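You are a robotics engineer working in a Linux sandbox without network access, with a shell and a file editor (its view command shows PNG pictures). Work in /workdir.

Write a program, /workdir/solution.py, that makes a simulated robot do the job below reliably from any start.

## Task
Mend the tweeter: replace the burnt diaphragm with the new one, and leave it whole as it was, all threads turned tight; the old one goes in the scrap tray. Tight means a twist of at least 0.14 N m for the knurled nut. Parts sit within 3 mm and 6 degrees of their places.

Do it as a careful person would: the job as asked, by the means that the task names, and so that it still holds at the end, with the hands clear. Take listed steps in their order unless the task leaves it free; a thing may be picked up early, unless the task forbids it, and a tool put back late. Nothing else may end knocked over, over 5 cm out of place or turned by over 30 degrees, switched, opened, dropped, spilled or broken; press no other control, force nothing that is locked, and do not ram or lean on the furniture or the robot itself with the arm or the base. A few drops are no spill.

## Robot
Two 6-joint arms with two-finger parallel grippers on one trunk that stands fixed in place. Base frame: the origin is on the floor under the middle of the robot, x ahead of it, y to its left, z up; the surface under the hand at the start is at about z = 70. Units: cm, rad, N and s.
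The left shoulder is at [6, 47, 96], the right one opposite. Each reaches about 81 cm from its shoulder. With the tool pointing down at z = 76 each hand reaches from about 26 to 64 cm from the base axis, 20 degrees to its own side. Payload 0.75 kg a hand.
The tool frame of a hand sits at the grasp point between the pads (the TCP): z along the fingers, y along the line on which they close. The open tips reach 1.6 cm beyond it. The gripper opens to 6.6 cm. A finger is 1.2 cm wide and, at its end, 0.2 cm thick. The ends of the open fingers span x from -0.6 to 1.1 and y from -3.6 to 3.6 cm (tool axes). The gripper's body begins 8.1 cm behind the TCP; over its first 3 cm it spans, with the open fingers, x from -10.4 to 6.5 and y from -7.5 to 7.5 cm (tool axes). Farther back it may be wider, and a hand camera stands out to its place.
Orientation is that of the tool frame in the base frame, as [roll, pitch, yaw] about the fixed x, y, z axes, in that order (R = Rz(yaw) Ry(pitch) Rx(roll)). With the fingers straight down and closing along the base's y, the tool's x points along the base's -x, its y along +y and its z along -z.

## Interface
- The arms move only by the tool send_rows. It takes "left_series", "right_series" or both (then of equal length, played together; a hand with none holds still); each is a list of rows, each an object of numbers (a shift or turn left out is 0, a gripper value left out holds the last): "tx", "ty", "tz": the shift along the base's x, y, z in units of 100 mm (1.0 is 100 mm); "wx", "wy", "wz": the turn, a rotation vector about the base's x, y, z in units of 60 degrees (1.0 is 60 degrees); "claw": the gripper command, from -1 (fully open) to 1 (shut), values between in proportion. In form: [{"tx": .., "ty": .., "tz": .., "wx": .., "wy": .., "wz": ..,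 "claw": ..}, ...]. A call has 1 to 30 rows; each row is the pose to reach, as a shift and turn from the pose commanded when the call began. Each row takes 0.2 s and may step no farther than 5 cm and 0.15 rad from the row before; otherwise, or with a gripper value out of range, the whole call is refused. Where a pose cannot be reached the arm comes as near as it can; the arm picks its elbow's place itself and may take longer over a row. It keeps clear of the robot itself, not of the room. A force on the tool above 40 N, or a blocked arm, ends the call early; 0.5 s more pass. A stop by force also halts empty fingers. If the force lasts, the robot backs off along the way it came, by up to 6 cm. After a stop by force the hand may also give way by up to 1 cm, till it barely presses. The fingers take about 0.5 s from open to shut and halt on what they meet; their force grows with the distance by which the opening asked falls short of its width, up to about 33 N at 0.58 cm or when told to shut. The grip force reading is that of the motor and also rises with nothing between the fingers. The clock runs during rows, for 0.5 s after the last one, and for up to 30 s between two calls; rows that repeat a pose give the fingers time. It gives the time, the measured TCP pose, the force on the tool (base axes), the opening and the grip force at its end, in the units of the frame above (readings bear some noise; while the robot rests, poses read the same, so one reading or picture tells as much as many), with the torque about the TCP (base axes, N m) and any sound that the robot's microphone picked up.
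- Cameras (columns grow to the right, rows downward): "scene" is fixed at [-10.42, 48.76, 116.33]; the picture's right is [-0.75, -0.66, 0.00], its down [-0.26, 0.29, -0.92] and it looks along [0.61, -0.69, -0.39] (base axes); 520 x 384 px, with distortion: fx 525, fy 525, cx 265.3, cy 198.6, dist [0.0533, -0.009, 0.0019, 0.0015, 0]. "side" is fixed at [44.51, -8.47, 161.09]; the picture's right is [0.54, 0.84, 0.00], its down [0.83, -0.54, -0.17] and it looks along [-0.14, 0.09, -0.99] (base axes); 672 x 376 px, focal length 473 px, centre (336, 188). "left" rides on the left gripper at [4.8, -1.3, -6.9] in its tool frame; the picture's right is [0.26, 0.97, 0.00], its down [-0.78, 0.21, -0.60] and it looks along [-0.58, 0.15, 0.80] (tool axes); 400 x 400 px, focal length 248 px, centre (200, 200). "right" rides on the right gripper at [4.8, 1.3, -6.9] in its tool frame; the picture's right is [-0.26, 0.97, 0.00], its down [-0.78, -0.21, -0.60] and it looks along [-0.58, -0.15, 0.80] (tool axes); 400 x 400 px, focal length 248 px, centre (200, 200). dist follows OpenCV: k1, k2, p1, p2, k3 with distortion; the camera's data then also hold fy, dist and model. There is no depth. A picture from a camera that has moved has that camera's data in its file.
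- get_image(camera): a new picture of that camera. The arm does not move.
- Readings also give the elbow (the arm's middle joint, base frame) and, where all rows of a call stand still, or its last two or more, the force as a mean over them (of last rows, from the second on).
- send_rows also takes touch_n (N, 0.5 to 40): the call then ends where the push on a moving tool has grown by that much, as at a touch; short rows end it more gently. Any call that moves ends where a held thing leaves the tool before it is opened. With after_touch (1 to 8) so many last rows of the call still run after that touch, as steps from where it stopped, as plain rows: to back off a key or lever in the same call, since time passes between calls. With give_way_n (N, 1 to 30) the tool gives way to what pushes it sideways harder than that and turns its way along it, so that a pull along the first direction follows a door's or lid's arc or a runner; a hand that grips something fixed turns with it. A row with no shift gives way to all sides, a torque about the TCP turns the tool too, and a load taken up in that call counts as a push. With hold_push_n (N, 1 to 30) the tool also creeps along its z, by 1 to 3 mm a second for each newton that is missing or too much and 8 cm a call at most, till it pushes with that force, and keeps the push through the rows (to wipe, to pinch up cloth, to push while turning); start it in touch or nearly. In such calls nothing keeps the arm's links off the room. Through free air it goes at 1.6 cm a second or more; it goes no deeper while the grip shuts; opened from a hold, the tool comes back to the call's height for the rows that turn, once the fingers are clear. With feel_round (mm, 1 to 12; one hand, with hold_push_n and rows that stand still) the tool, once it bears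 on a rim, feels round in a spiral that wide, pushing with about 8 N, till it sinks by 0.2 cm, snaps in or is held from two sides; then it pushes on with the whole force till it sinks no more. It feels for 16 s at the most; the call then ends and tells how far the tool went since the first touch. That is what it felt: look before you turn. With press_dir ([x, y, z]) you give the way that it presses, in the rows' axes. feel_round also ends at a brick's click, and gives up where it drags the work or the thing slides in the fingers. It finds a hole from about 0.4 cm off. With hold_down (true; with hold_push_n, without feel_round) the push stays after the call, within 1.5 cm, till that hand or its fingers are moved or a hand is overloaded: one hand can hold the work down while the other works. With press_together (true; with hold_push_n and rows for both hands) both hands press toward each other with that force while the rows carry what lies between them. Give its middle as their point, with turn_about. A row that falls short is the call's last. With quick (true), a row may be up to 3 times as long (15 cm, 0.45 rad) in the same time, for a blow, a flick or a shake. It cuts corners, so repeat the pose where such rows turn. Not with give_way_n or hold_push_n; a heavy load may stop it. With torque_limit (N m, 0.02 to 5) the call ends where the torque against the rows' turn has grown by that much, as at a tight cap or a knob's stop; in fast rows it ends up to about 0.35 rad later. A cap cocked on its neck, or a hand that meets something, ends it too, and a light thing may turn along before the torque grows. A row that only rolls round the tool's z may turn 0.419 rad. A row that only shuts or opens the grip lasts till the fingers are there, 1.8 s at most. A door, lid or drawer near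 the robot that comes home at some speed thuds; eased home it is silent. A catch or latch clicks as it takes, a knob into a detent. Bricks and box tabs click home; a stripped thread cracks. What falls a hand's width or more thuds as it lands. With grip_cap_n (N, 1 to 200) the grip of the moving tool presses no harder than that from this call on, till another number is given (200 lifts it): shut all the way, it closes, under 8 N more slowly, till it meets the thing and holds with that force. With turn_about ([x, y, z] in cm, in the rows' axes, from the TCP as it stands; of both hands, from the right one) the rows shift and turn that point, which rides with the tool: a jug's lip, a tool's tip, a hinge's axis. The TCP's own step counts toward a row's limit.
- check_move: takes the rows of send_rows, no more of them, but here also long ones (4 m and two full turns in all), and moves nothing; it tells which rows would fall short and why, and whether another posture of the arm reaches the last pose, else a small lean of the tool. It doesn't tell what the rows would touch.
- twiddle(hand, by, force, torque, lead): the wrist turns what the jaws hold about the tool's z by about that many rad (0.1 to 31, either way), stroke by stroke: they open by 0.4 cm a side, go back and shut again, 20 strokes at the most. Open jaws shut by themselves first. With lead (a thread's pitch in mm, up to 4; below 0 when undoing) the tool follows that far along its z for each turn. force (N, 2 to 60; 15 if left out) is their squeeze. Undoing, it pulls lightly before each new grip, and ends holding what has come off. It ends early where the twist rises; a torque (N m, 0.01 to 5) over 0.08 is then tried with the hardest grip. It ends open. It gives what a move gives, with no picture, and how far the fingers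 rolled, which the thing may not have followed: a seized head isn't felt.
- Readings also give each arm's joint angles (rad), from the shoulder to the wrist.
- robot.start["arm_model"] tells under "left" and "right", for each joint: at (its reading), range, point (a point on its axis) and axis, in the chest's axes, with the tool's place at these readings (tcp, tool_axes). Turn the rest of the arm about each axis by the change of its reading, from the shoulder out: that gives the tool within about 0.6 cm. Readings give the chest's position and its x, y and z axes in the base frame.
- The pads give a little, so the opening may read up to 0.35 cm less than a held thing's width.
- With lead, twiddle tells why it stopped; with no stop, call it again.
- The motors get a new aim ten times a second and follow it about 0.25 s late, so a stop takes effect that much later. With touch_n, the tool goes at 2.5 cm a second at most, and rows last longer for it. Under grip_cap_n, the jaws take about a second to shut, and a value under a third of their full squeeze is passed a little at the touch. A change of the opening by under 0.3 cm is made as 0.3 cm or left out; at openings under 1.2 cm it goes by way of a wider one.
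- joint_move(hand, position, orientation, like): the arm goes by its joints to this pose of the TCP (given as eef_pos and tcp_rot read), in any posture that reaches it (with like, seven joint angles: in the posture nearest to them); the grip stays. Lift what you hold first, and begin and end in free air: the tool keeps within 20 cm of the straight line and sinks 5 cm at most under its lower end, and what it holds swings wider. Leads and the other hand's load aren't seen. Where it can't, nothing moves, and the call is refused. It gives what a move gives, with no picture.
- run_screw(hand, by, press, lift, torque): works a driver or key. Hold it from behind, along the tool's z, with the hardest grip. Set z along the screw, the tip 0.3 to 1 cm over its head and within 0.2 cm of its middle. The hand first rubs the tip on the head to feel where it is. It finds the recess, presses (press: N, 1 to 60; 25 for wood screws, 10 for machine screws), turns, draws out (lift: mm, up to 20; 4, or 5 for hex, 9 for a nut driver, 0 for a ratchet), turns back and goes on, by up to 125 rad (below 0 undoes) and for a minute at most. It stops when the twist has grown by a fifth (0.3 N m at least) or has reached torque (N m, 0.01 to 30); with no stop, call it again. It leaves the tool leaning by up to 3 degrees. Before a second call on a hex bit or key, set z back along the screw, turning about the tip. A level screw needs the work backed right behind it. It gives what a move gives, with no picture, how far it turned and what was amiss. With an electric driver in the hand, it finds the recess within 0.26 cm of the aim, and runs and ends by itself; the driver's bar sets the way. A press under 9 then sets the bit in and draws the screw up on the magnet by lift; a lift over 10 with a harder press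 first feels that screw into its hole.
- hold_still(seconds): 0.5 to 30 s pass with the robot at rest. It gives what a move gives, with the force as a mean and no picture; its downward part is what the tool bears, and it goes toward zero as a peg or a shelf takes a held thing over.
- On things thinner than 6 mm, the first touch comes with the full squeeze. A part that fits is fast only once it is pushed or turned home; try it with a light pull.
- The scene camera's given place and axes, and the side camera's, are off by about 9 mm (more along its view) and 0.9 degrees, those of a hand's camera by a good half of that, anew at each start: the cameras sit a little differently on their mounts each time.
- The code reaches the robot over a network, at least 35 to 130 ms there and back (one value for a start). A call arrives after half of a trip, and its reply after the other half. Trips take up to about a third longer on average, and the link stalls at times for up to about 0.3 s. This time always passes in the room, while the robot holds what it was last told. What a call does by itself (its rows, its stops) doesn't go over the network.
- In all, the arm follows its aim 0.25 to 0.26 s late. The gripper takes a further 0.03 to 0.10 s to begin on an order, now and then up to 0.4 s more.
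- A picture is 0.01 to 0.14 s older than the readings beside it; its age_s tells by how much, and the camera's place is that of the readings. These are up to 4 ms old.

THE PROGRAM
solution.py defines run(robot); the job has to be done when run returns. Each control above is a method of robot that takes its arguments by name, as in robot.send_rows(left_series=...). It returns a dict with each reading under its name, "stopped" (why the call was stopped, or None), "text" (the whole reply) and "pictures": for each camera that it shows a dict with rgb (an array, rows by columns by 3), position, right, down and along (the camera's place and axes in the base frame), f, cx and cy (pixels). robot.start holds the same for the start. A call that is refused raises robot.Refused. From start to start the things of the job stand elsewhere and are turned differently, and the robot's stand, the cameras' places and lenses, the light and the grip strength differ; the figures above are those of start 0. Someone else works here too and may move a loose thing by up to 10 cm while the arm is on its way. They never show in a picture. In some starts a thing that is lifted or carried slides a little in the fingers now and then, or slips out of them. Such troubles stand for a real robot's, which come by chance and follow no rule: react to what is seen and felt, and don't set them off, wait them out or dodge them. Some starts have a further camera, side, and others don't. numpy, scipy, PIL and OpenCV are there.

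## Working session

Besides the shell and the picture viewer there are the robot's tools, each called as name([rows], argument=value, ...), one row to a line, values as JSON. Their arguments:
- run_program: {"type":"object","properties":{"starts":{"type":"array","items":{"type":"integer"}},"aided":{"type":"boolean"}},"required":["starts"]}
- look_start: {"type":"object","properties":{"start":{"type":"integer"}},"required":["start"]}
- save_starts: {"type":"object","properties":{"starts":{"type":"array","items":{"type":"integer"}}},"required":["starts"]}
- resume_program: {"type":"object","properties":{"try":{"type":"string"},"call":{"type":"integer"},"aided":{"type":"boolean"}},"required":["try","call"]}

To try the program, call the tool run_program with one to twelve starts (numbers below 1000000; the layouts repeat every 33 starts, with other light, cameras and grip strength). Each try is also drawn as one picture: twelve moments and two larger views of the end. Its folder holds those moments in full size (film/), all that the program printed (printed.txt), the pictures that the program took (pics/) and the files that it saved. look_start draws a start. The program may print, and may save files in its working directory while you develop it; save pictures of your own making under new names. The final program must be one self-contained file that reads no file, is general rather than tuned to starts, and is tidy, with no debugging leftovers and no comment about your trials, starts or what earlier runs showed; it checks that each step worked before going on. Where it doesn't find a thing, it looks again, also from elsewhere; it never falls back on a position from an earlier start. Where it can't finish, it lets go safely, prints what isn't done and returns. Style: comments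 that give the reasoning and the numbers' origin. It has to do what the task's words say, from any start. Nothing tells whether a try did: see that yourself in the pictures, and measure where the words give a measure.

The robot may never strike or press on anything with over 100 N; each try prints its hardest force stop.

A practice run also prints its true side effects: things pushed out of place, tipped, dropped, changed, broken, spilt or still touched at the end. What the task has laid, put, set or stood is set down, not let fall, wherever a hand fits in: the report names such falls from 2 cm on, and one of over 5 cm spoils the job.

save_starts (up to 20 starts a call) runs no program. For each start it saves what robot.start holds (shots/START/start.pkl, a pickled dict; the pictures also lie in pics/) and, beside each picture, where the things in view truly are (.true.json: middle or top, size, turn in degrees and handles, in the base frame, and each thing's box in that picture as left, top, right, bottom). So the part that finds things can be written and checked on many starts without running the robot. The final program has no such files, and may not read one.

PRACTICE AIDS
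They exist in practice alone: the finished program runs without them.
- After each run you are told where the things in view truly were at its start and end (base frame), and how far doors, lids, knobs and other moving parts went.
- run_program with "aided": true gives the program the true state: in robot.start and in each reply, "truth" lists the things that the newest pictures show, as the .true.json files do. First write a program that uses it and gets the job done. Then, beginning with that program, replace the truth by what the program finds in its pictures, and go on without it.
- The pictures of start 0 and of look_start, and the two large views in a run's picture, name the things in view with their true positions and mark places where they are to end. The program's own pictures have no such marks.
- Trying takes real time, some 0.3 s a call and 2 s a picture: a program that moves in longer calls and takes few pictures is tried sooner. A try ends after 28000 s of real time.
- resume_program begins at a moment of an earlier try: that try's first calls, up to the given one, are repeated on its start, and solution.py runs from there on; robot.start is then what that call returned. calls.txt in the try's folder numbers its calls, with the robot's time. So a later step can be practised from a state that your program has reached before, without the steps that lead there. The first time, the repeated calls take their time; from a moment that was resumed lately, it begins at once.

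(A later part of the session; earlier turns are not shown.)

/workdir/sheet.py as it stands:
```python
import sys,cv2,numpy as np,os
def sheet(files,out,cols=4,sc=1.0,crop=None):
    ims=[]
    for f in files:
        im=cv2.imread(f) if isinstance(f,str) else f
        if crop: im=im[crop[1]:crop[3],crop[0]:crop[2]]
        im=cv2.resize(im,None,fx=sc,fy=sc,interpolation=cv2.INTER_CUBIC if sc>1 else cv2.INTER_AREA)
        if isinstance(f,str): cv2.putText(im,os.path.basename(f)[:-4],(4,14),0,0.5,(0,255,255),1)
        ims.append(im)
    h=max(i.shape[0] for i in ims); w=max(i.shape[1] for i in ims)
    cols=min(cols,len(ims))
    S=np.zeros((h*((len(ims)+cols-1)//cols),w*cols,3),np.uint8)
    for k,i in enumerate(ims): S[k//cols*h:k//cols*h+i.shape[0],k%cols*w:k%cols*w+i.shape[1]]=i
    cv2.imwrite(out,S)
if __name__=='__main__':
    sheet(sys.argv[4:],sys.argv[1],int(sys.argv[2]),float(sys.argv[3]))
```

```bash
cd /workdir && awk '/checkpoint 2/{f=1} f' runs/027_start0/log.txt | grep -v " roll " | cut -c1-220 | head -90
```

```text
=== checkpoint 2 at call 77 t=140.0
 #77 t=140.0 PLAN cover aside: right grasp yaw -90 lean 0 -> [ -7.7 -10.5   0. ] y150.0 t0.0 aside
 #77 t=140.0 PLAN left nut aside: left grasp yaw -30 lean 0 -> [-8.5 11.5  0. ] y-0.0 t0.0 aside
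   #79 t=147.6 reset moved [-0.55  0.5  -0.1 ] tool [-13.31  32.4   26.24] w6.6 g0.0 F[0.7, -0.2, 1.1] M[-0.12, -0.12, 0.05] lag[ 0  1  0 -3  8 -5]
   #81 t=150.9 pic 19 l magnet 1.00/60 innov mm [-0.  -0.9  0.4] deg [-0.1 -0.  -0.3]
   #88 t=158.4 settle True calls 7 miss mm [ 0.5 -0.8  0. ] deg [-0.5 -0.3  0.3]
   #90 t=159.8 pic 20 l magnet 0.96/57 innov mm [ 0.1  0.4 -0.4] deg [0. 0. 0.]
   #106 t=177.6 settle False calls 16 miss mm [-0.5  0.  -7.5] deg [-0.2 -0.2 -0.2]
 #107 t=179.2 PLAN cover aside: right grasp yaw -90 lean 0 -> [ -7.7 -10.5   0. ] y150.0 t0.0 aside
 #107 t=179.2 PLAN left nut aside: left grasp yaw -30 lean 0 -> [-8.5 11.5  0. ] y-0.0 t0.0 aside
   #109 t=182.8 pic 21 l magnet 0.98/60 innov mm [ 0.  -0.  -0.1] deg [-0.  0. -0.]
   #111 t=185.3 settle True calls 2 miss mm [-0.3  0.1 -0.8] deg [ 0.3  0.1 -0.2]
   #128 t=203.7 settle False calls 16 miss mm [ 0.7 -0.5  1.3] deg [0.2 0.4 0.2]
   #129 t=203.7 pic 22 l magnet 0.96/55 innov mm [ 0.2 -0.1  0.1] deg [-0. -0.  0.]
   #135 t=216.8 settle True calls 1 miss mm [ 0.1 -0.  -0.5] deg [-0.1  0.2 -0.1]
   #146 t=244.4 settle True calls 1 miss mm [ 0.2 -0.8  0.7] deg [-0.2 -0.4  0.2]
   #155 t=264.5 settle True calls 2 miss mm [ 0.5 -1.3 -1.1] deg [-0.6 -0.5  0.1]
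   #159 t=271.5 push to [-0.07  3.12  8.84] tool [-0.01  3.08  9.28] w2.07 g33.3 F[5.5, -8.0, -2.6] M[-0.02, 0.07, 0.02] lag[  0 -49 -12   0   4  -4]
   #160 t=272.8 push to [-0.01  3.08  9.96] tool [-0.03  3.13 10.12] w2.07 g33.1 F[0.3, 0.1, -3.8] M[-0.18, -0.1, -0.01] lag[  0 -54 -13   0   3   1]
   #161 t=272.8 pic 23 l magnet 1.00/35 innov mm [ 0.6 -0.5  0.3] deg [-0.  -0.   0.2]
   #161 t=272.8 pic 23 left nut (in the hand) 0.89/36 [0.03 3.04 7.83] y139.3 t0.7 d[-0.02  0.03 -0.06]  true [0.  3.  7.8] y118 t1
 #161 t=272.8 PLAN cover aside: right grasp yaw -90 lean 0 -> [ -7.7 -10.5   0. ] y150.0 t0.0 aside
 #161 t=272.8 PLAN left nut aside: left grasp yaw 109 lean 0 -> [-8.5 11.5  0. ] y-0.0 t0.0 aside
   #162 t=279.6 STOPPED stopped in row 18 (left hand): the held thing left the tool; the commanded pose is now the measured one
   #163 t=280.5 reset moved [-0.04  0.07  0.04] tool [-7.76 10.78  9.6 ] w0.0 g25.4 F[-2.5, 4.0, -1.6] M[-0.19, -0.13, 0.03] lag[  0 -25  -8  -1   0   1]
Looking again: the left nut has slipped out of the fingers.
   #166 t=283.6 pic 24 l magnet 1.00/54 innov mm [-0.2 -0.5 -0.2] deg [ 0.  0. -0.]
   #166 t=283.6 pic 24 left nut (aside) 0.85/52 0.85/52 [-7.96  8.98 -0.17] y0.0 t0.2 d[ 0.29 -0.02 -0.17]  true [-8.  9.  0.] y57 t0
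=== checkpoint 3 at call 166 t=283.6
 #166 t=283.6 PLAN cover aside: right grasp yaw -90 lean 0 -> [ -7.7 -10.5   0. ] y150.0 t0.0 aside
   #168 t=289.2 reset moved [-0.23  0.46 -0.03] tool [-13.47 -27.93  26.44] w3.38 g0.0 F[-0.4, -1.3, 2.1] M[-0.15, 0.16, -0.01] lag[ 2  4 -4  3 -2 -8]
   #170 t=293.1 pic 25 r magnet 1.00/65 innov mm [ 1.3 -0.8  0.1] deg [-0. -0. -0.]
   #175 t=299.8 settle True calls 4 miss mm [-0.4  0.2  0.5] deg [-0.6 -0.8  0.4]
   #176 t=299.8 pic 26 r magnet 0.95/44 innov mm [ 0.2 -0.   0.2] deg [-0.1  0.   0. ]
   #177 t=301.8 shut tool [ 0.1  -0.27  6.56] w4.71 g32.9 F[-5.2, -4.7, -1.5] M[0.04, -0.12, 0.05] lag[ -1 -30  -1  -2  -8   2]
   #178 t=304.4 push to [ 0.1  -0.27 10.16] tool [ 0.21 -0.23 10.3 ] w4.71 g33.0 F[-1.8, -2.7, -4.5] M[0.18, -0.13, -0.01] lag[  0 -63   4   0  -9   4]
   #179 t=304.4 pic 27 r magnet 0.98/45 innov mm [-0.2  0.2  0.1] deg [-0.  -0.  -0.1]
   #179 t=304.4 pic 27 cover (in the hand) 0.99/79 [0.15 0.11 8.2 ] y-0.0 t0.4 d[0.01 0.05 0.35]  true [0.1  0.1  8.15] y-0 t0
 #179 t=304.4 PLAN cover aside: right grasp yaw -90 lean 0 -> [ -7.7 -10.5   0. ] y150.0 t0.0 aside
   #180 t=313.0 STOPPED stopped in row 25 (right hand): the held thing left the tool; the commanded pose is now the measured one
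   #181 t=313.9 reset moved [-0.01  0.02  0.03] tool [ -7.44 -10.16   5.69] w0.0 g25.4 F[-0.9, -1.1, -1.4] M[-0.15, 0.13, 0.04] lag[ -2 -24 -10   0   0   1]
Looking again: the cover has slipped out of the fingers.
   #184 t=318.2 pic 28 r magnet 1.00/57 innov mm [-0.6 -0.2 -0.5] deg [-0.1  0.1  0.1]
   #184 t=318.2 pic 28 cover (aside) 0.87/79 [ -8.56 -10.55   0.68] y125.4 t0.8 d[-0.31  0.2   0.68]  true [ -8.5  -10.6    0.65] y126 t15
=== checkpoint 4 at call 184 t=318.2
 #184 t=318.2 PLAN burnt diaphragm in the tray: left grasp yaw 90 lean 9 -> [ 1.   15.01  0.33] y180.0 t0.0 in the tray
   #186 t=322.8 reset moved [-0.23  0.3  -0.22] tool [-13.35  32.48  26.13] w6.6 g0.0 F[-0.9, 2.0, 1.0] M[-0.14, -0.11, 0.08] lag[ 2  3 -6 -2  6 -1]
   #188 t=325.1 pic 29 l magnet 1.00/23 innov mm [ 0.1  0.1 -0.2] deg [0. 0. 0.]
   #188 t=325.1 pic 29 scrap tray (aside) 1.00/85 [ 1.1  14.94 -0.17] y0.1 t0.2 d[ 0.1  -0.07 -0.11]  true [ 1. 15. -0.] y-0 t0
   #190 t=328.7 pic 30 l magnet 1.00/88 innov mm [ 0.4 -0.2  0.4] deg [ 0.1 -0.1 -0. ]
   #192 t=331.0 pic 31 l magnet 0.94/50 innov mm [-0.2 -0.2  0. ] deg [ 0.1  0.  -0. ]
   #193 t=332.4 shut tool [0.02 0.56 5.12] w4.67 g32.9 F[-3.4, 4.4, -1.7] M[-0.16, -0.08, 0.03] lag[  1 -36   7   2  -9   0]
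   #194 t=335.7 push to [0.02 0.56 9.62] tool [-0.    0.52  9.6 ] w4.67 g33.0 F[1.7, -3.4, -3.5] M[-0.15, -0.15, 0.01] lag[  1 -58 -12  -2   6   4]
   #195 t=335.7 pic 32 l magnet 1.00/23 innov mm [-0.1  0.2  0. ] deg [-0.  -0.  -0.2]
   #195 t=335.7 pic 32 burnt diaphragm (in the hand) 1.00/72 [-0.02 -0.11  7.86] y-0.1 t0.2 d[-0.   -0.07  0.18]  true [-0.1  -0.1   7.85] y-0 t0
 #195 t=335.7 PLAN burnt diaphragm in the tray: left grasp yaw 90 lean 9 -> [ 1.1  14.94  0.23] y-179.9 t0.0 in the tray
   #197 t=341.8 pic 33 scrap tray (aside) 1.00/28 [ 1.07 15.02 -0.1 ] y-0.4 t0.2 d[-0.03  0.08  0.08]  true [ 1. 15. -0.] y-0 t0
   #199 t=343.4 pic 34 burnt diaphragm (in the hand) 0.93/72 [ 1.08 14.91  3.64] y-179.7 t0.2 d[ 0. -0.  0.]  true [ 1.1  14.9   3.65] y-179 t0
   #200 t=344.8 push to [ 1.1  14.31  4.38] tool [ 0.99 14.34  4.25] w4.67 g32.6 F[1.9, -0.5, 2.5] M[0.12, 0.17, 0.04] lag[ 1 -8  3  0 -7 -3]
   #201 t=346.1 push to [ 1.1  14.31  3.25] tool [ 1.2  14.09  3.36] w4.67 g33.1 F[-4.1, 3.1, 2.7] M[0.16, 0.12, -0.01] lag[ 0 -8 -7  0 -7 -1]
   #202 t=347.3 push to [ 1.1  14.31  2.47] tool [ 0.99 14.31  2.5 ] w4.67 g32.6 F[1.2, -0.8, 2.7] M[0.15, 0.16, 0.01] lag[ 0 -3 -1 -1 -4  1]
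   #203 t=348.8 push to [ 1.1  14.31  1.72] tool [ 1.26 14.02  2.2 ] w4.67 g32.9 F[-6.5, 7.1, 6.4] M[0.2, 0.13, 0.02] lag[ 0  1 -9 -2 -8  3]
   #206 t=351.7 pic 35 burnt diaphragm (in the tray) 1.00/84 [ 1.23 14.59  0.45] y179.7 t0.1 d[-0.05 -0.04  0.23]  true [ 1.2  14.6   0.35] y180 t0
   #208 t=355.5 pic 36 l magnet 0.97/40 innov mm [ 0.4  0.  -0.5] deg [-0.  0. -0.]
   #208 t=355.5 pic 36 scrap tray (aside) 1.00/88 [ 1.08 14.93 -0.17] y-0.5 t0.2 d[ 0.01 -0.08 -0.07]  true [ 0.9 15.  -0. ] y-0 t0
=== checkpoint 5 at call 208 t=355.5
 #208 t=355.5 PLAN new diaphragm on the studs: right grasp yaw 96 lean 0 -> [0.  0.  3.2] y180.0 t0.0 on the studs
   #210 t=359.0 reset moved [-0.35  0.29 -0.13] tool [-13.53 -27.89  26.4 ] w6.6 g0.1 F[0.0, 0.6, 2.8] M[-0.13, 0.12, 0.02] lag[ 1  0  1  4 -7 -6]
   #212 t=362.9 pic 37 new diaphragm (aside) 0.08/84 0.13/79 0.21/73 0.15/78 NOT SEEN at [  0.24 -15.23  -0.16] y5.8 t0.0  true [ -6.5  -14.3   -0.05] y-164 t0
Looking again: the new diaphragm is not where it was.
   #215 t=368.4 pic 38 r magnet 0.97/75 innov mm [0.7 0.4 0.3] deg [-0.1 -0.   0.1]
   #215 t=368.4 pic 38 new diaphragm (aside) 0.31/62 0.58/50 1.00/48 0.38/58 NOT SEEN at [ -6.   -15.25   0.  ] y0.0 t0.0  true [ -6.5  -14.3   -0.05] y-164 t0
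   #217 t=370.6 pic 39 r magnet 0.98/101 innov mm [ 0.   0.9 -0.3] deg [ 0.  -0.1 -0. ]
   #217 t=370.6 pic 39 new diaphragm (aside) 0.47/57 0.41/56 0.90/51 0.21/84 NOT SEEN at [ -6.   -15.75   0.  ] y0.0 t0.0  true [ -6.5  -14.3   -0.05] y-164 t0
   #219 t=374.1 reset moved [-0.4   0.32 -0.16] tool [-13.13  32.44  26.22] w6.58 g0.1 F[0.3, -0.8, 1.5] M[-0.16, -0.14, 0.04] lag[ 1  5 -4  1 10 -6]
   #221 t=376.8 pic 40 l magnet 1.00/116 innov mm [-0.4 -0.1 -0.5] deg [0.  0.1 0.2]
   #221 t=376.8 pic 40 new diaphragm (aside) 0.37/46 0.49/37 0.65/34 0.29/65 NOT SEEN at [ -5.  -15.5   0. ] y-60.0 t0.0  true [ -6.5  -14.3   -0.05] y-164 t0
   #223 t=380.5 reset moved [-0.46  0.94 -0.07] tool [-13.35 -27.79  26.19] w6.6 g0.0 F[2.0, 0.9, 3.3] M[-0.18, 0.13, -0.01] lag[  2  -9   1   4  -3 -11]
   #227 t=384.3 pic 42 r magnet 0.99/67 innov mm [-0.1 -0.6  0.1] deg [ 0.  0. -0.]
   #227 t=384.3 pic 42 new diaphragm (aside) 0.17/59 0.29/59 0.26/58 0.23/61 NOT SEEN at [ -5.25 -15.     0.  ] y-24.0 t0.0  true [ -6.5  -14.3   -0.05] y-164 t0
   #229 t=386.7 pic 43 new diaphragm (aside) 0.24/66 0.25/65 0.29/68 0.28/58 NOT SEEN at [ -7.25 -16.     0.  ] y72.0 t0.0  true [ -6.5  -14.3   -0.05] y-164 t0
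   #231 t=388.5 pic 44 r magnet 0.97/37 innov mm [-0.2  0.4  0. ] deg [ 0.1  0.  -0. ]
   #231 t=388.5 pic 44 new diaphragm (aside) 0.33/61 0.21/73 0.30/70 0.33/69 NOT SEEN at [ -6.75 -16.25   0.  ] y72.0 t0.0  true [ -6.5  -14.3   -0.05] y-164 t0
   #233 t=390.6 pic 45 r magnet 1.00/97 innov mm [ 1.  -0.   0.2] deg [ 0.1 -0.  -0. ]
   #233 t=390.6 pic 45 new diaphragm (aside) 0.33/49 0.33/57 0.31/52 0.26/53 NOT SEEN at [ -6.   -17.75   0.  ] y24.0 t0.0  true [ -6.5  -14.3   -0.05] y-164 t0
   #235 t=394.4 reset moved [-0.53  0.49 -0.21] tool [-13.43  32.5   25.93] w6.58 g0.0 F[-4.3, 2.2, -2.0] M[-0.08, -0.13, -0.02] lag[ 0  1 -8 -1  4 -4]
   #237 t=397.1 pic 46 l magnet 1.00/56 innov mm [ 0.4 -0.   0.6] deg [-0.2 -0.1  0. ]
   #239 t=399.1 pic 47 l magnet 1.00/46 innov mm [-0.5 -0.1 -0.4] deg [0.  0.1 0. ]
   #245 t=406.1 reset moved [-0.56  0.72 -0.15] tool [-13.39 -27.82  26.23] w6.6 g0.2 F[1.3, 1.0, 1.9] M[-0.15, 0.12, 0.0] lag[ 5 -9  2  0 -5 -3]
   #247 t=408.1 pic 50 new diaphragm (aside) 0.34/59 0.48/52 0.36/59 0.47/55 NOT SEEN at [ -5.25 -14.75   0.  ] y0.0 t0.0  true [ -6.5  -14.3   -0.05] y-164 t0
```

View /workdir/runs/027_start10/film.png

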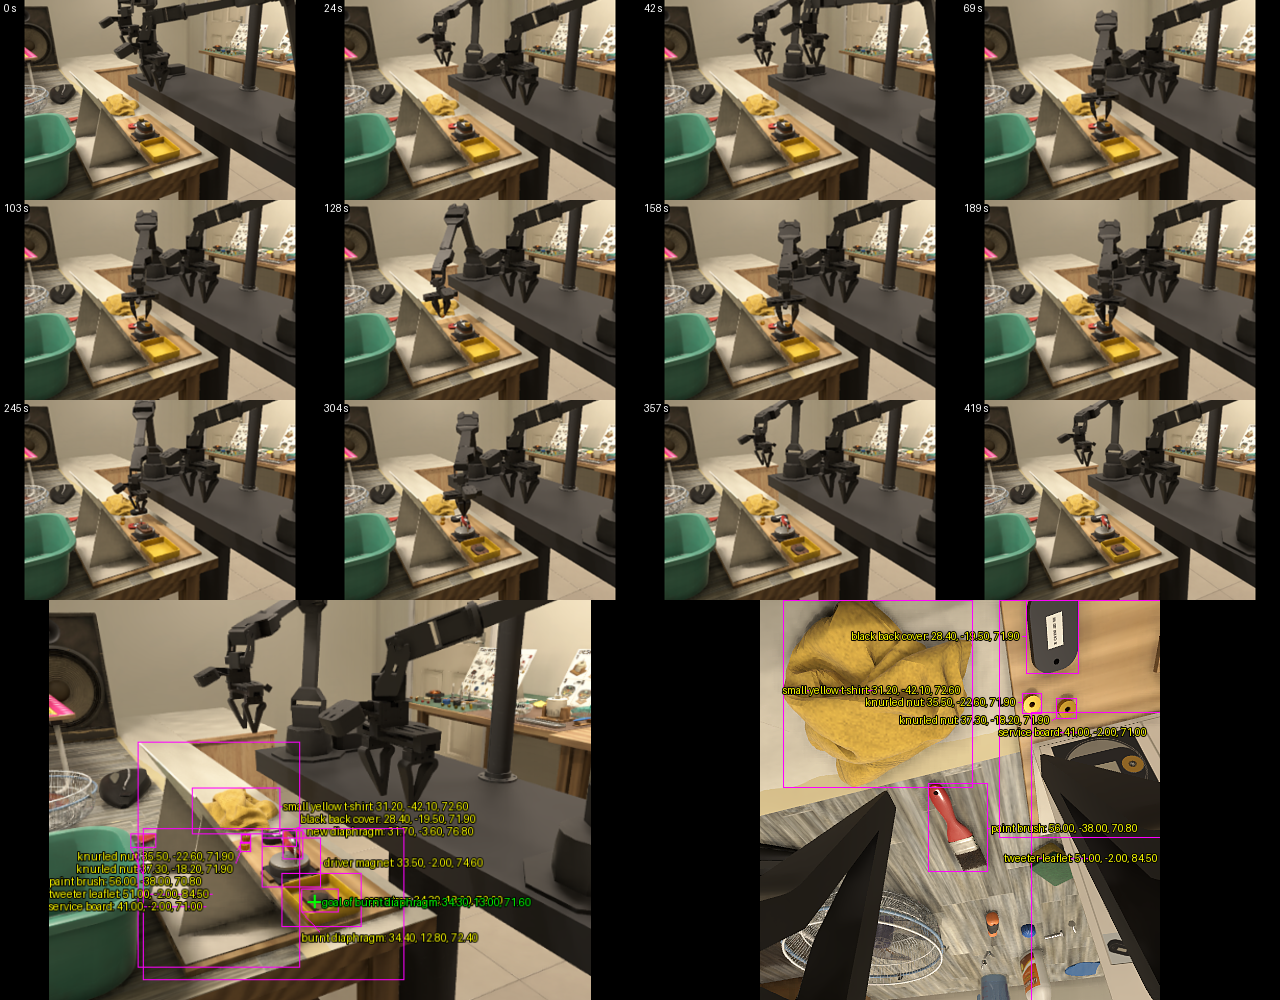

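```bash
cd /workdir && cat show.py && python3 show.py 027_start10 3 1.1 40 41 42 43 44 45 && cp v/a.png v/b.png && python3 show.py 027_start0 3 1.1 28 37 38 39 42 43
```

```text
import sys,pickle,cv2,numpy as np
from sheet import sheet
# show.py run cols scale ids... [-c x0,y0,x1,y1] [-n]
a=sys.argv[1:]; crop=None; plain='-n' in a
if plain: a.remove('-n')
if '-c' in a: i=a.index('-c'); crop=list(map(int,a[i+1].split(','))); del a[i:i+2]
import glob
D=pickle.load(open(glob.glob('runs/'+a[0]+'*/dev.pkl')[0],'rb')); sc=float(a[2]); ims=[]
for i in map(int,a[3:]):
    p=D['pics'][i]; im=cv2.resize(p['rgb'][:,:,::-1],None,fx=sc,fy=sc,interpolation=cv2.INTER_CUBIC)
    last={f['name']:f for f in p['fits']}
    for k,f in enumerate(last.values()):
        if not plain:
            for u,v in f['px']: cv2.circle(im,(int((u+.5)*sc),int((v+.5)*sc)),1,[(0,255,0),(255,255,0),(255,0,255),(255,0,0)][k%4],-1)
    if crop: im=np.ascontiguousarray(im[int(crop[1]*sc):int(crop[3]*sc),int(crop[0]*sc):int(crop[2]*sc)])
    cv2.putText(im,f"{i%len(D['pics'])} {p['side'][0]} t={p['t']} "+' '.join(f"{n[:3]}{f['share']:.2f}" for n,f in last.items()),(4,14),0,.5,(0,255,255),1); ims.append(im)
sheet(ims,'v/a.png',int(a[1]))
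```

View /workdir/v/b.png

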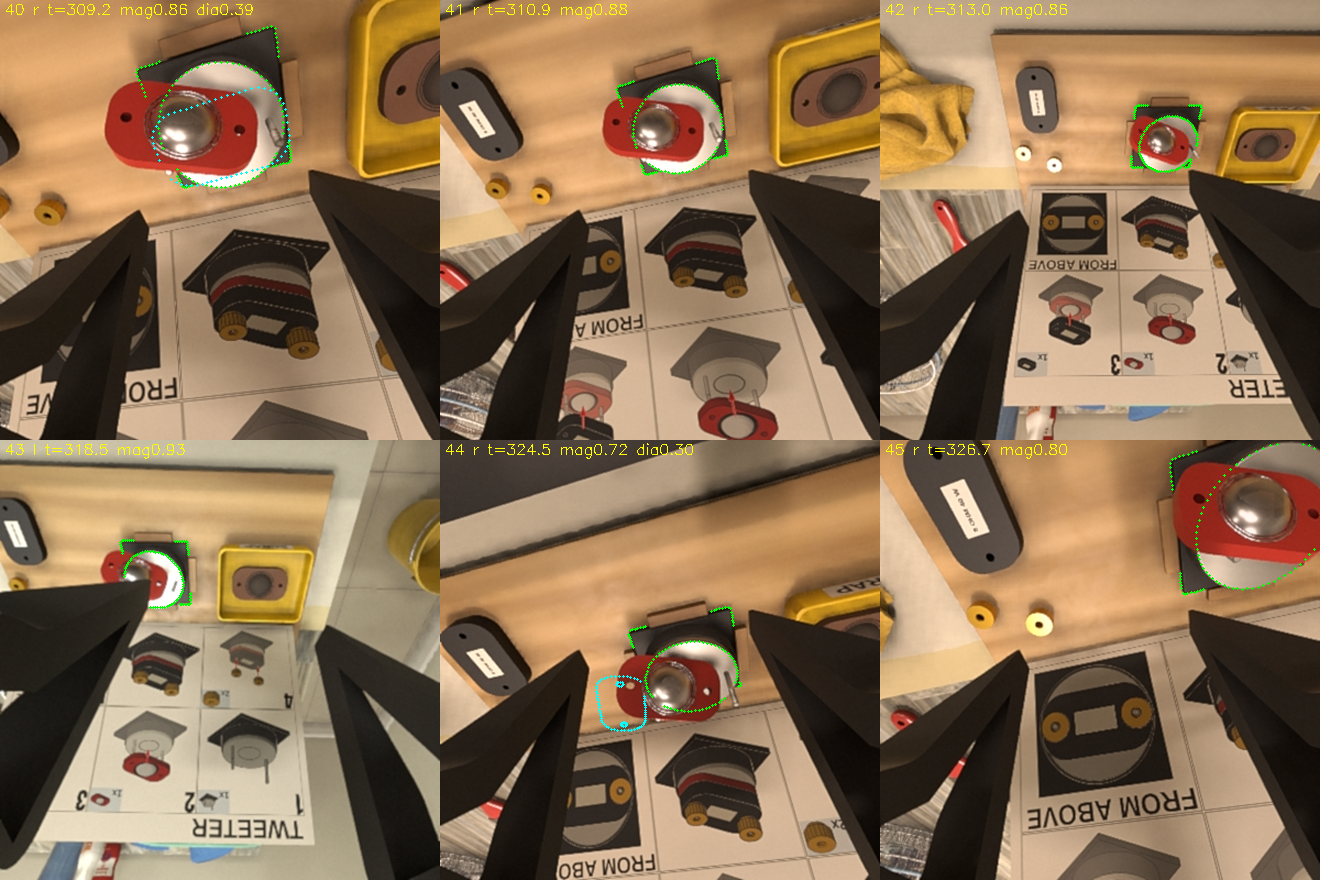

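View /workdir/v/a.png

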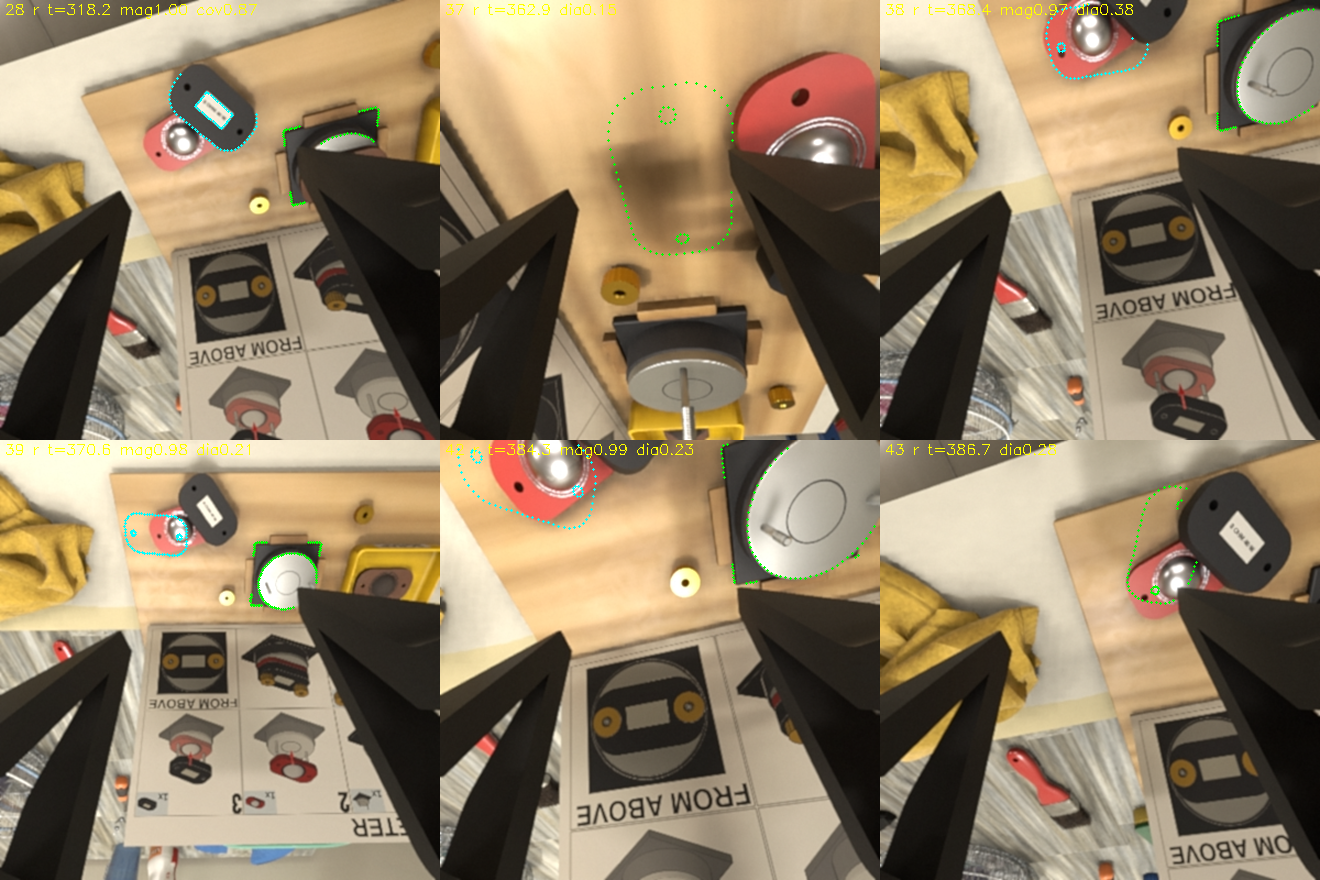

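```bash
cd /workdir && for f in runs/0[12]*/log.txt; do if grep -q "left the tool\|slipped" $f; then echo "== $f"; grep -A6 "left the tool" $f | grep -v "magnet" | cut -c1-200; fi; done | head -70
```

```text
== runs/016_start10/log.txt
   #184 t=357.4 STOPPED stopped in row 11 (left hand): the held thing left the tool; the commanded pose is now the measured one
   #184 t=357.4 SOUND ['heard: thud']
   #185 t=358.2 reset moved [ 0.07  0.03 -0.02] tool [-8.37  9.52 31.94] w0.0 g25.6 F[1.8, -3.5, 1.3] M[0.1, 0.08, 0.02] lag[ -2 -24  -4   0  -1  -2]
Looking again: the burnt diaphragm has slipped out of the fingers.
   #187 t=360.1 pic 50 scrap tray (aside) 1.00/83 [ 1.05 14.96 -0.14] y0.1 t0.1 d[ 0.05  0.21 -0.14]  true [ 1. 15. -0.] y-0 t0
== runs/016_start11/log.txt
   #192 t=365.7 STOPPED stopped in row 19 (left hand): the held thing left the tool; the commanded pose is now the measured one
   #192 t=365.7 SOUND ['heard: thud, thud, thud']
   #193 t=366.6 reset moved [ 0.02 -0.06  0.  ] tool [-7.33 24.12 24.7 ] w0.0 g25.8 F[2.8, -2.6, 1.3] M[0.13, 0.1, -0.02] lag[  0 -15  -5  -1   1   1]
Looking again: the burnt diaphragm has slipped out of the fingers.
   #195 t=368.2 pic 50 scrap tray (aside) 1.00/82 [-5.58 14.95 -0.17] y63.6 t0.4 d[ 0.17 -0.05 -0.17]  true [-5.54 15.   -0.  ] y-117 t0
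   #197 t=370.3 pic 51 burnt diaphragm (aside) 0.28/65 0.37/84 NOT SEEN at [ 0.   20.75  0.  ] y72.0 t0.0  true [-20.99 103.88 -69.65] y107 t90
== runs/016_start21/log.txt
   #317 t=492.1 STOPPED stopped in row 2 (right hand): the held thing left the tool; the commanded pose is now the measured one
   #318 t=492.8 reset moved [-0.   -0.01  0.  ] tool [ 1.15 -3.89  8.05] w0.0 g25.6 F[2.2, 2.0, -1.2] M[-0.15, 0.07, 0.01] lag[ -1 -28  -4   0  -1  -1]
   #318 t=492.8 roll -1.507 tool [ 1.15 -3.89  8.05] w0.0 g25.6 F[2.2, 2.0, -1.2] M[-0.15, 0.07, 0.01] lag[ -1 -28  -4   0  -1  -1] nut [ 0.05 -3.    5.6 ] y-104 t0
   #320 t=495.2 roll -1.507 tool [ 1.14 -3.89  8.  ] w3.4 g0.1 F[4.2, 5.5, -0.4] M[-0.15, 0.1, 0.01] lag[ -1 -28  -7   0   3   0] nut [ 0.05 -3.    5.6 ] y-105 t0
   #322 t=497.3 settle True calls 2 miss mm [ 0.5 -0.2  0.2] deg [-0.3 -0.1  0.1]
   #324 t=499.2 roll -1.495 tool [-0.03 -3.    7.76] w2.06 g32.4 F[0.2, 1.0, -0.1] M[-0.12, 0.09, -0.09] lag[ -1 -28  -6   3   0 -12] nut [ 0.05 -3.    5.6 ] y-105 t0
   #325 t=500.2 roll -1.438 tool [-0.06 -3.    7.79] w2.06 g33.0 F[-2.5, -2.5, -1.6] M[0.06, -0.03, 0.13] lag[ -1 -27  -6   3  -1  12] nut [ 0.05 -3.    5.6 ] y-106 t0
== runs/016_start3/log.txt
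   #147 t=287.4 STOPPED stopped in row 6 (left hand): the held thing left the tool; the commanded pose is now the measured one
   #147 t=287.4 SOUND ['heard: thud, thud, thud']
   #148 t=288.2 reset moved [ 0.01 -0.    0.  ] tool [-11.3    7.19  17.84] w0.0 g24.7 F[-0.3, 0.7, -0.3] M[-0.03, 0.02, 0.0] lag[  0 -21  -8   1   1  -1]
Looking again: the burnt diaphragm has slipped out of the fingers.
   #150 t=289.9 pic 43 scrap tray (aside) 1.00/88 [ 1.   15.01 -0.12] y-0.0 t0.2 d[ 0.25  0.01 -0.12]  true [ 0.9 15.1 -0. ] y-0 t0
== runs/020_start21/log.txt
   #421 t=649.3 STOPPED stopped in row 6 (right hand): the held thing left the tool; the commanded pose is now the measured one
   #422 t=650.0 reset moved [ 0.01 -0.01  0.01] tool [ 1.44 -3.95  7.9 ] w0.0 g25.2 F[1.9, 2.7, -1.6] M[-0.11, 0.1, -0.01] lag[ -2 -26  -8   1   1  -4]
   #422 t=650.0 roll -2.126 tool [ 1.44 -3.95  7.9 ] w0.0 g25.2 F[1.9, 2.7, -1.6] M[-0.11, 0.1, -0.01] lag[ -2 -26  -8   1   1  -4] nut [ 0.  -3.   5.6] y-120 t0
   #423 t=651.4 roll -3.051 tool [ 1.44 -3.96  7.93] w0.0 g25.7 F[-4.9, -4.1, -0.7] M[0.18, -0.09, -0.06] lag[  -2  -26   -6    2   -1 -820] nut [ 0.  -3.   5.6] y-120 t0
U nut 0 y-122: -0.25/-122 -0.24/-121 -0.15/-122 -0.12/-122 -0.18/-121 -0.23/-121 -> -120
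   #425 t=655.5 roll -0.236 tool [ 1.39 -4.66  8.08] w3.4 g0.4 F[-3.0, -8.2, 11.8] M[-0.22, 0.32, 0.49] lag[   5  -24   -7    4  -31 -764] nut [ 0.  -3.   5.6] y-120 t0
   #426 t=658.1 STOPPED stopped in row 9 (right hand): the force on the tool passed its limit at 46 N (the readings are from after the stop); the commanded pose is now the me
== runs/022_start12/log.txt
   #128 t=236.0 STOPPED stopped in row 6 (right hand): the held thing left the tool; the commanded pose is now the measured one
   #129 t=236.8 reset moved [-0.04  0.05  0.06] tool [-0.02 -0.15  8.92] w0.0 g24.6 F[-0.8, -0.8, -0.3] M[-0.01, -0.09, -0.01] lag[  0 -29  -9  -1   2   0]
   #129 t=236.8 push to [-0.01 -0.21  9.94] tool [-0.02 -0.15  8.92] w0.0 g24.6 F[-0.8, -0.8, -0.3] M[-0.01, -0.09, -0.01] lag[  0 -29  -9  -1   2   0]
Looking again: the cover has slipped out of the fingers.
   #132 t=241.9 pic 26 cover (aside) 0.99/81 [0.05 0.03 4.13] y-0.3 t0.3 d[0.05 0.03 0.03]  true [0.   0.   4.05] y-0 t0
 #132 t=241.9 PLAN cover aside: right grasp yaw -90 lean 0 -> [ -8.5 -16.5   0. ] y180.0 t0.0 aside
== runs/023_start22/log.txt
   #149 t=275.8 STOPPED stopped in row 6 (left hand): the held thing left the tool; the commanded pose is now the measured one
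   #150 t=276.6 reset moved [-0.02  0.02  0.07] tool [-0.04 -0.29  7.15] w0.0 g25.8 F[-1.9, 2.8, 0.5] M[0.02, -0.07, 0.05] lag[ -1 -24  -6   1  -4   2]
   #150 t=276.6 push to [-0.07 -0.27  9.65] tool [-0.04 -0.29  7.15] w0.0 g25.8 F[-1.9, 2.8, 0.5] M[0.02, -0.07, 0.05] lag[ -1 -24  -6   1  -4   2]
Looking again: the burnt diaphragm has slipped out of the fingers.
   #153 t=281.8 pic 32 burnt diaphragm (aside) 0.94/62 [0.02 0.05 3.32] y-0.3 t3.4 d[0.02 0.05 0.12]  true [0.   0.1  3.15] y-0 t0
 #153 t=281.8 PLAN burnt diaphragm in the tray: left grasp yaw -90 lean 0 -> [ 1.22 14.95  0.28] y-0.6 t0.0 in the tray
== runs/027_start0/log.txt
   #162 t=279.6 STOPPED stopped in row 18 (left hand): the held thing left the tool; the commanded pose is now the measured one
   #163 t=280.5 reset moved [-0.04  0.07  0.04] tool [-7.76 10.78  9.6 ] w0.0 g25.4 F[-2.5, 4.0, -1.6] M[-0.19, -0.13, 0.03] lag[  0 -25  -8  -1   0   1]
Looking again: the left nut has slipped out of the fingers.
   #166 t=283.6 pic 24 left nut (aside) 0.85/52 0.85/52 [-7.96  8.98 -0.17] y0.0 t0.2 d[ 0.29 -0.02 -0.17]  true [-8.  9.  0.] y57 t0
=== checkpoint 3 at call 166 t=283.6
 #166 t=283.6 PLAN cover aside: right grasp yaw -90 lean 0 -> [ -7.7 -10.5   0. ] y150.0 t0.0 aside
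--
   #180 t=313.0 STOPPED stopped in row 25 (right hand): the held thing left the tool; the commanded pose is now the measured one
   #181 t=313.9 reset moved [-0.01  0.02  0.03] tool [ -7.44 -10.16   5.69] w0.0 g25.4 F[-0.9, -1.1, -1.4] M[-0.15, 0.13, 0.04] lag[ -2 -24 -10   0   0   1]
Looking again: the cover has slipped out of the fingers.
   #184 t=318.2 pic 28 cover (aside) 0.87/79 [ -8.56 -10.55   0.68] y125.4 t0.8 d[-0.31  0.2   0.68]  true [ -8.5  -10.6    0.65] y126 t15
=== checkpoint 4 at call 184 t=318.2
 #184 t=318.2 PLAN burnt diaphragm in the tray: left grasp yaw 90 lean 9 -> [ 1.   15.01  0.33] y180.0 t0.0 in the tray
== runs/027_start10/log.txt
   #168 t=303.5 STOPPED stopped in row 20 (right hand): the held thing left the tool; the commanded pose is now the measured one
   #169 t=304.4 reset moved [-0.05 -0.1  -0.01] tool [-0.12 -0.6   9.79] w0.0 g25.6 F[-2.7, -4.5, -1.6] M[0.13, -0.09, 0.0] lag[  0 -27  -7  -1  -3   0]
Looking again: the new diaphragm has slipped out of the fingers.
   #172 t=309.2 pic 40 new diaphragm (aside) 0.39/64 NOT SEEN at [0.  0.  3.2] y-0.0 t0.0  true [-1.83 -1.57  4.75] y158 t52
   #172 t=309.2 pic 40 new diaphragm (aside) 0.39/61 NOT SEEN at [0.   0.   3.65] y-0.0 t0.0  true [-1.83 -1.57  4.75] y158 t52
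== runs/027_start16/log.txt
```

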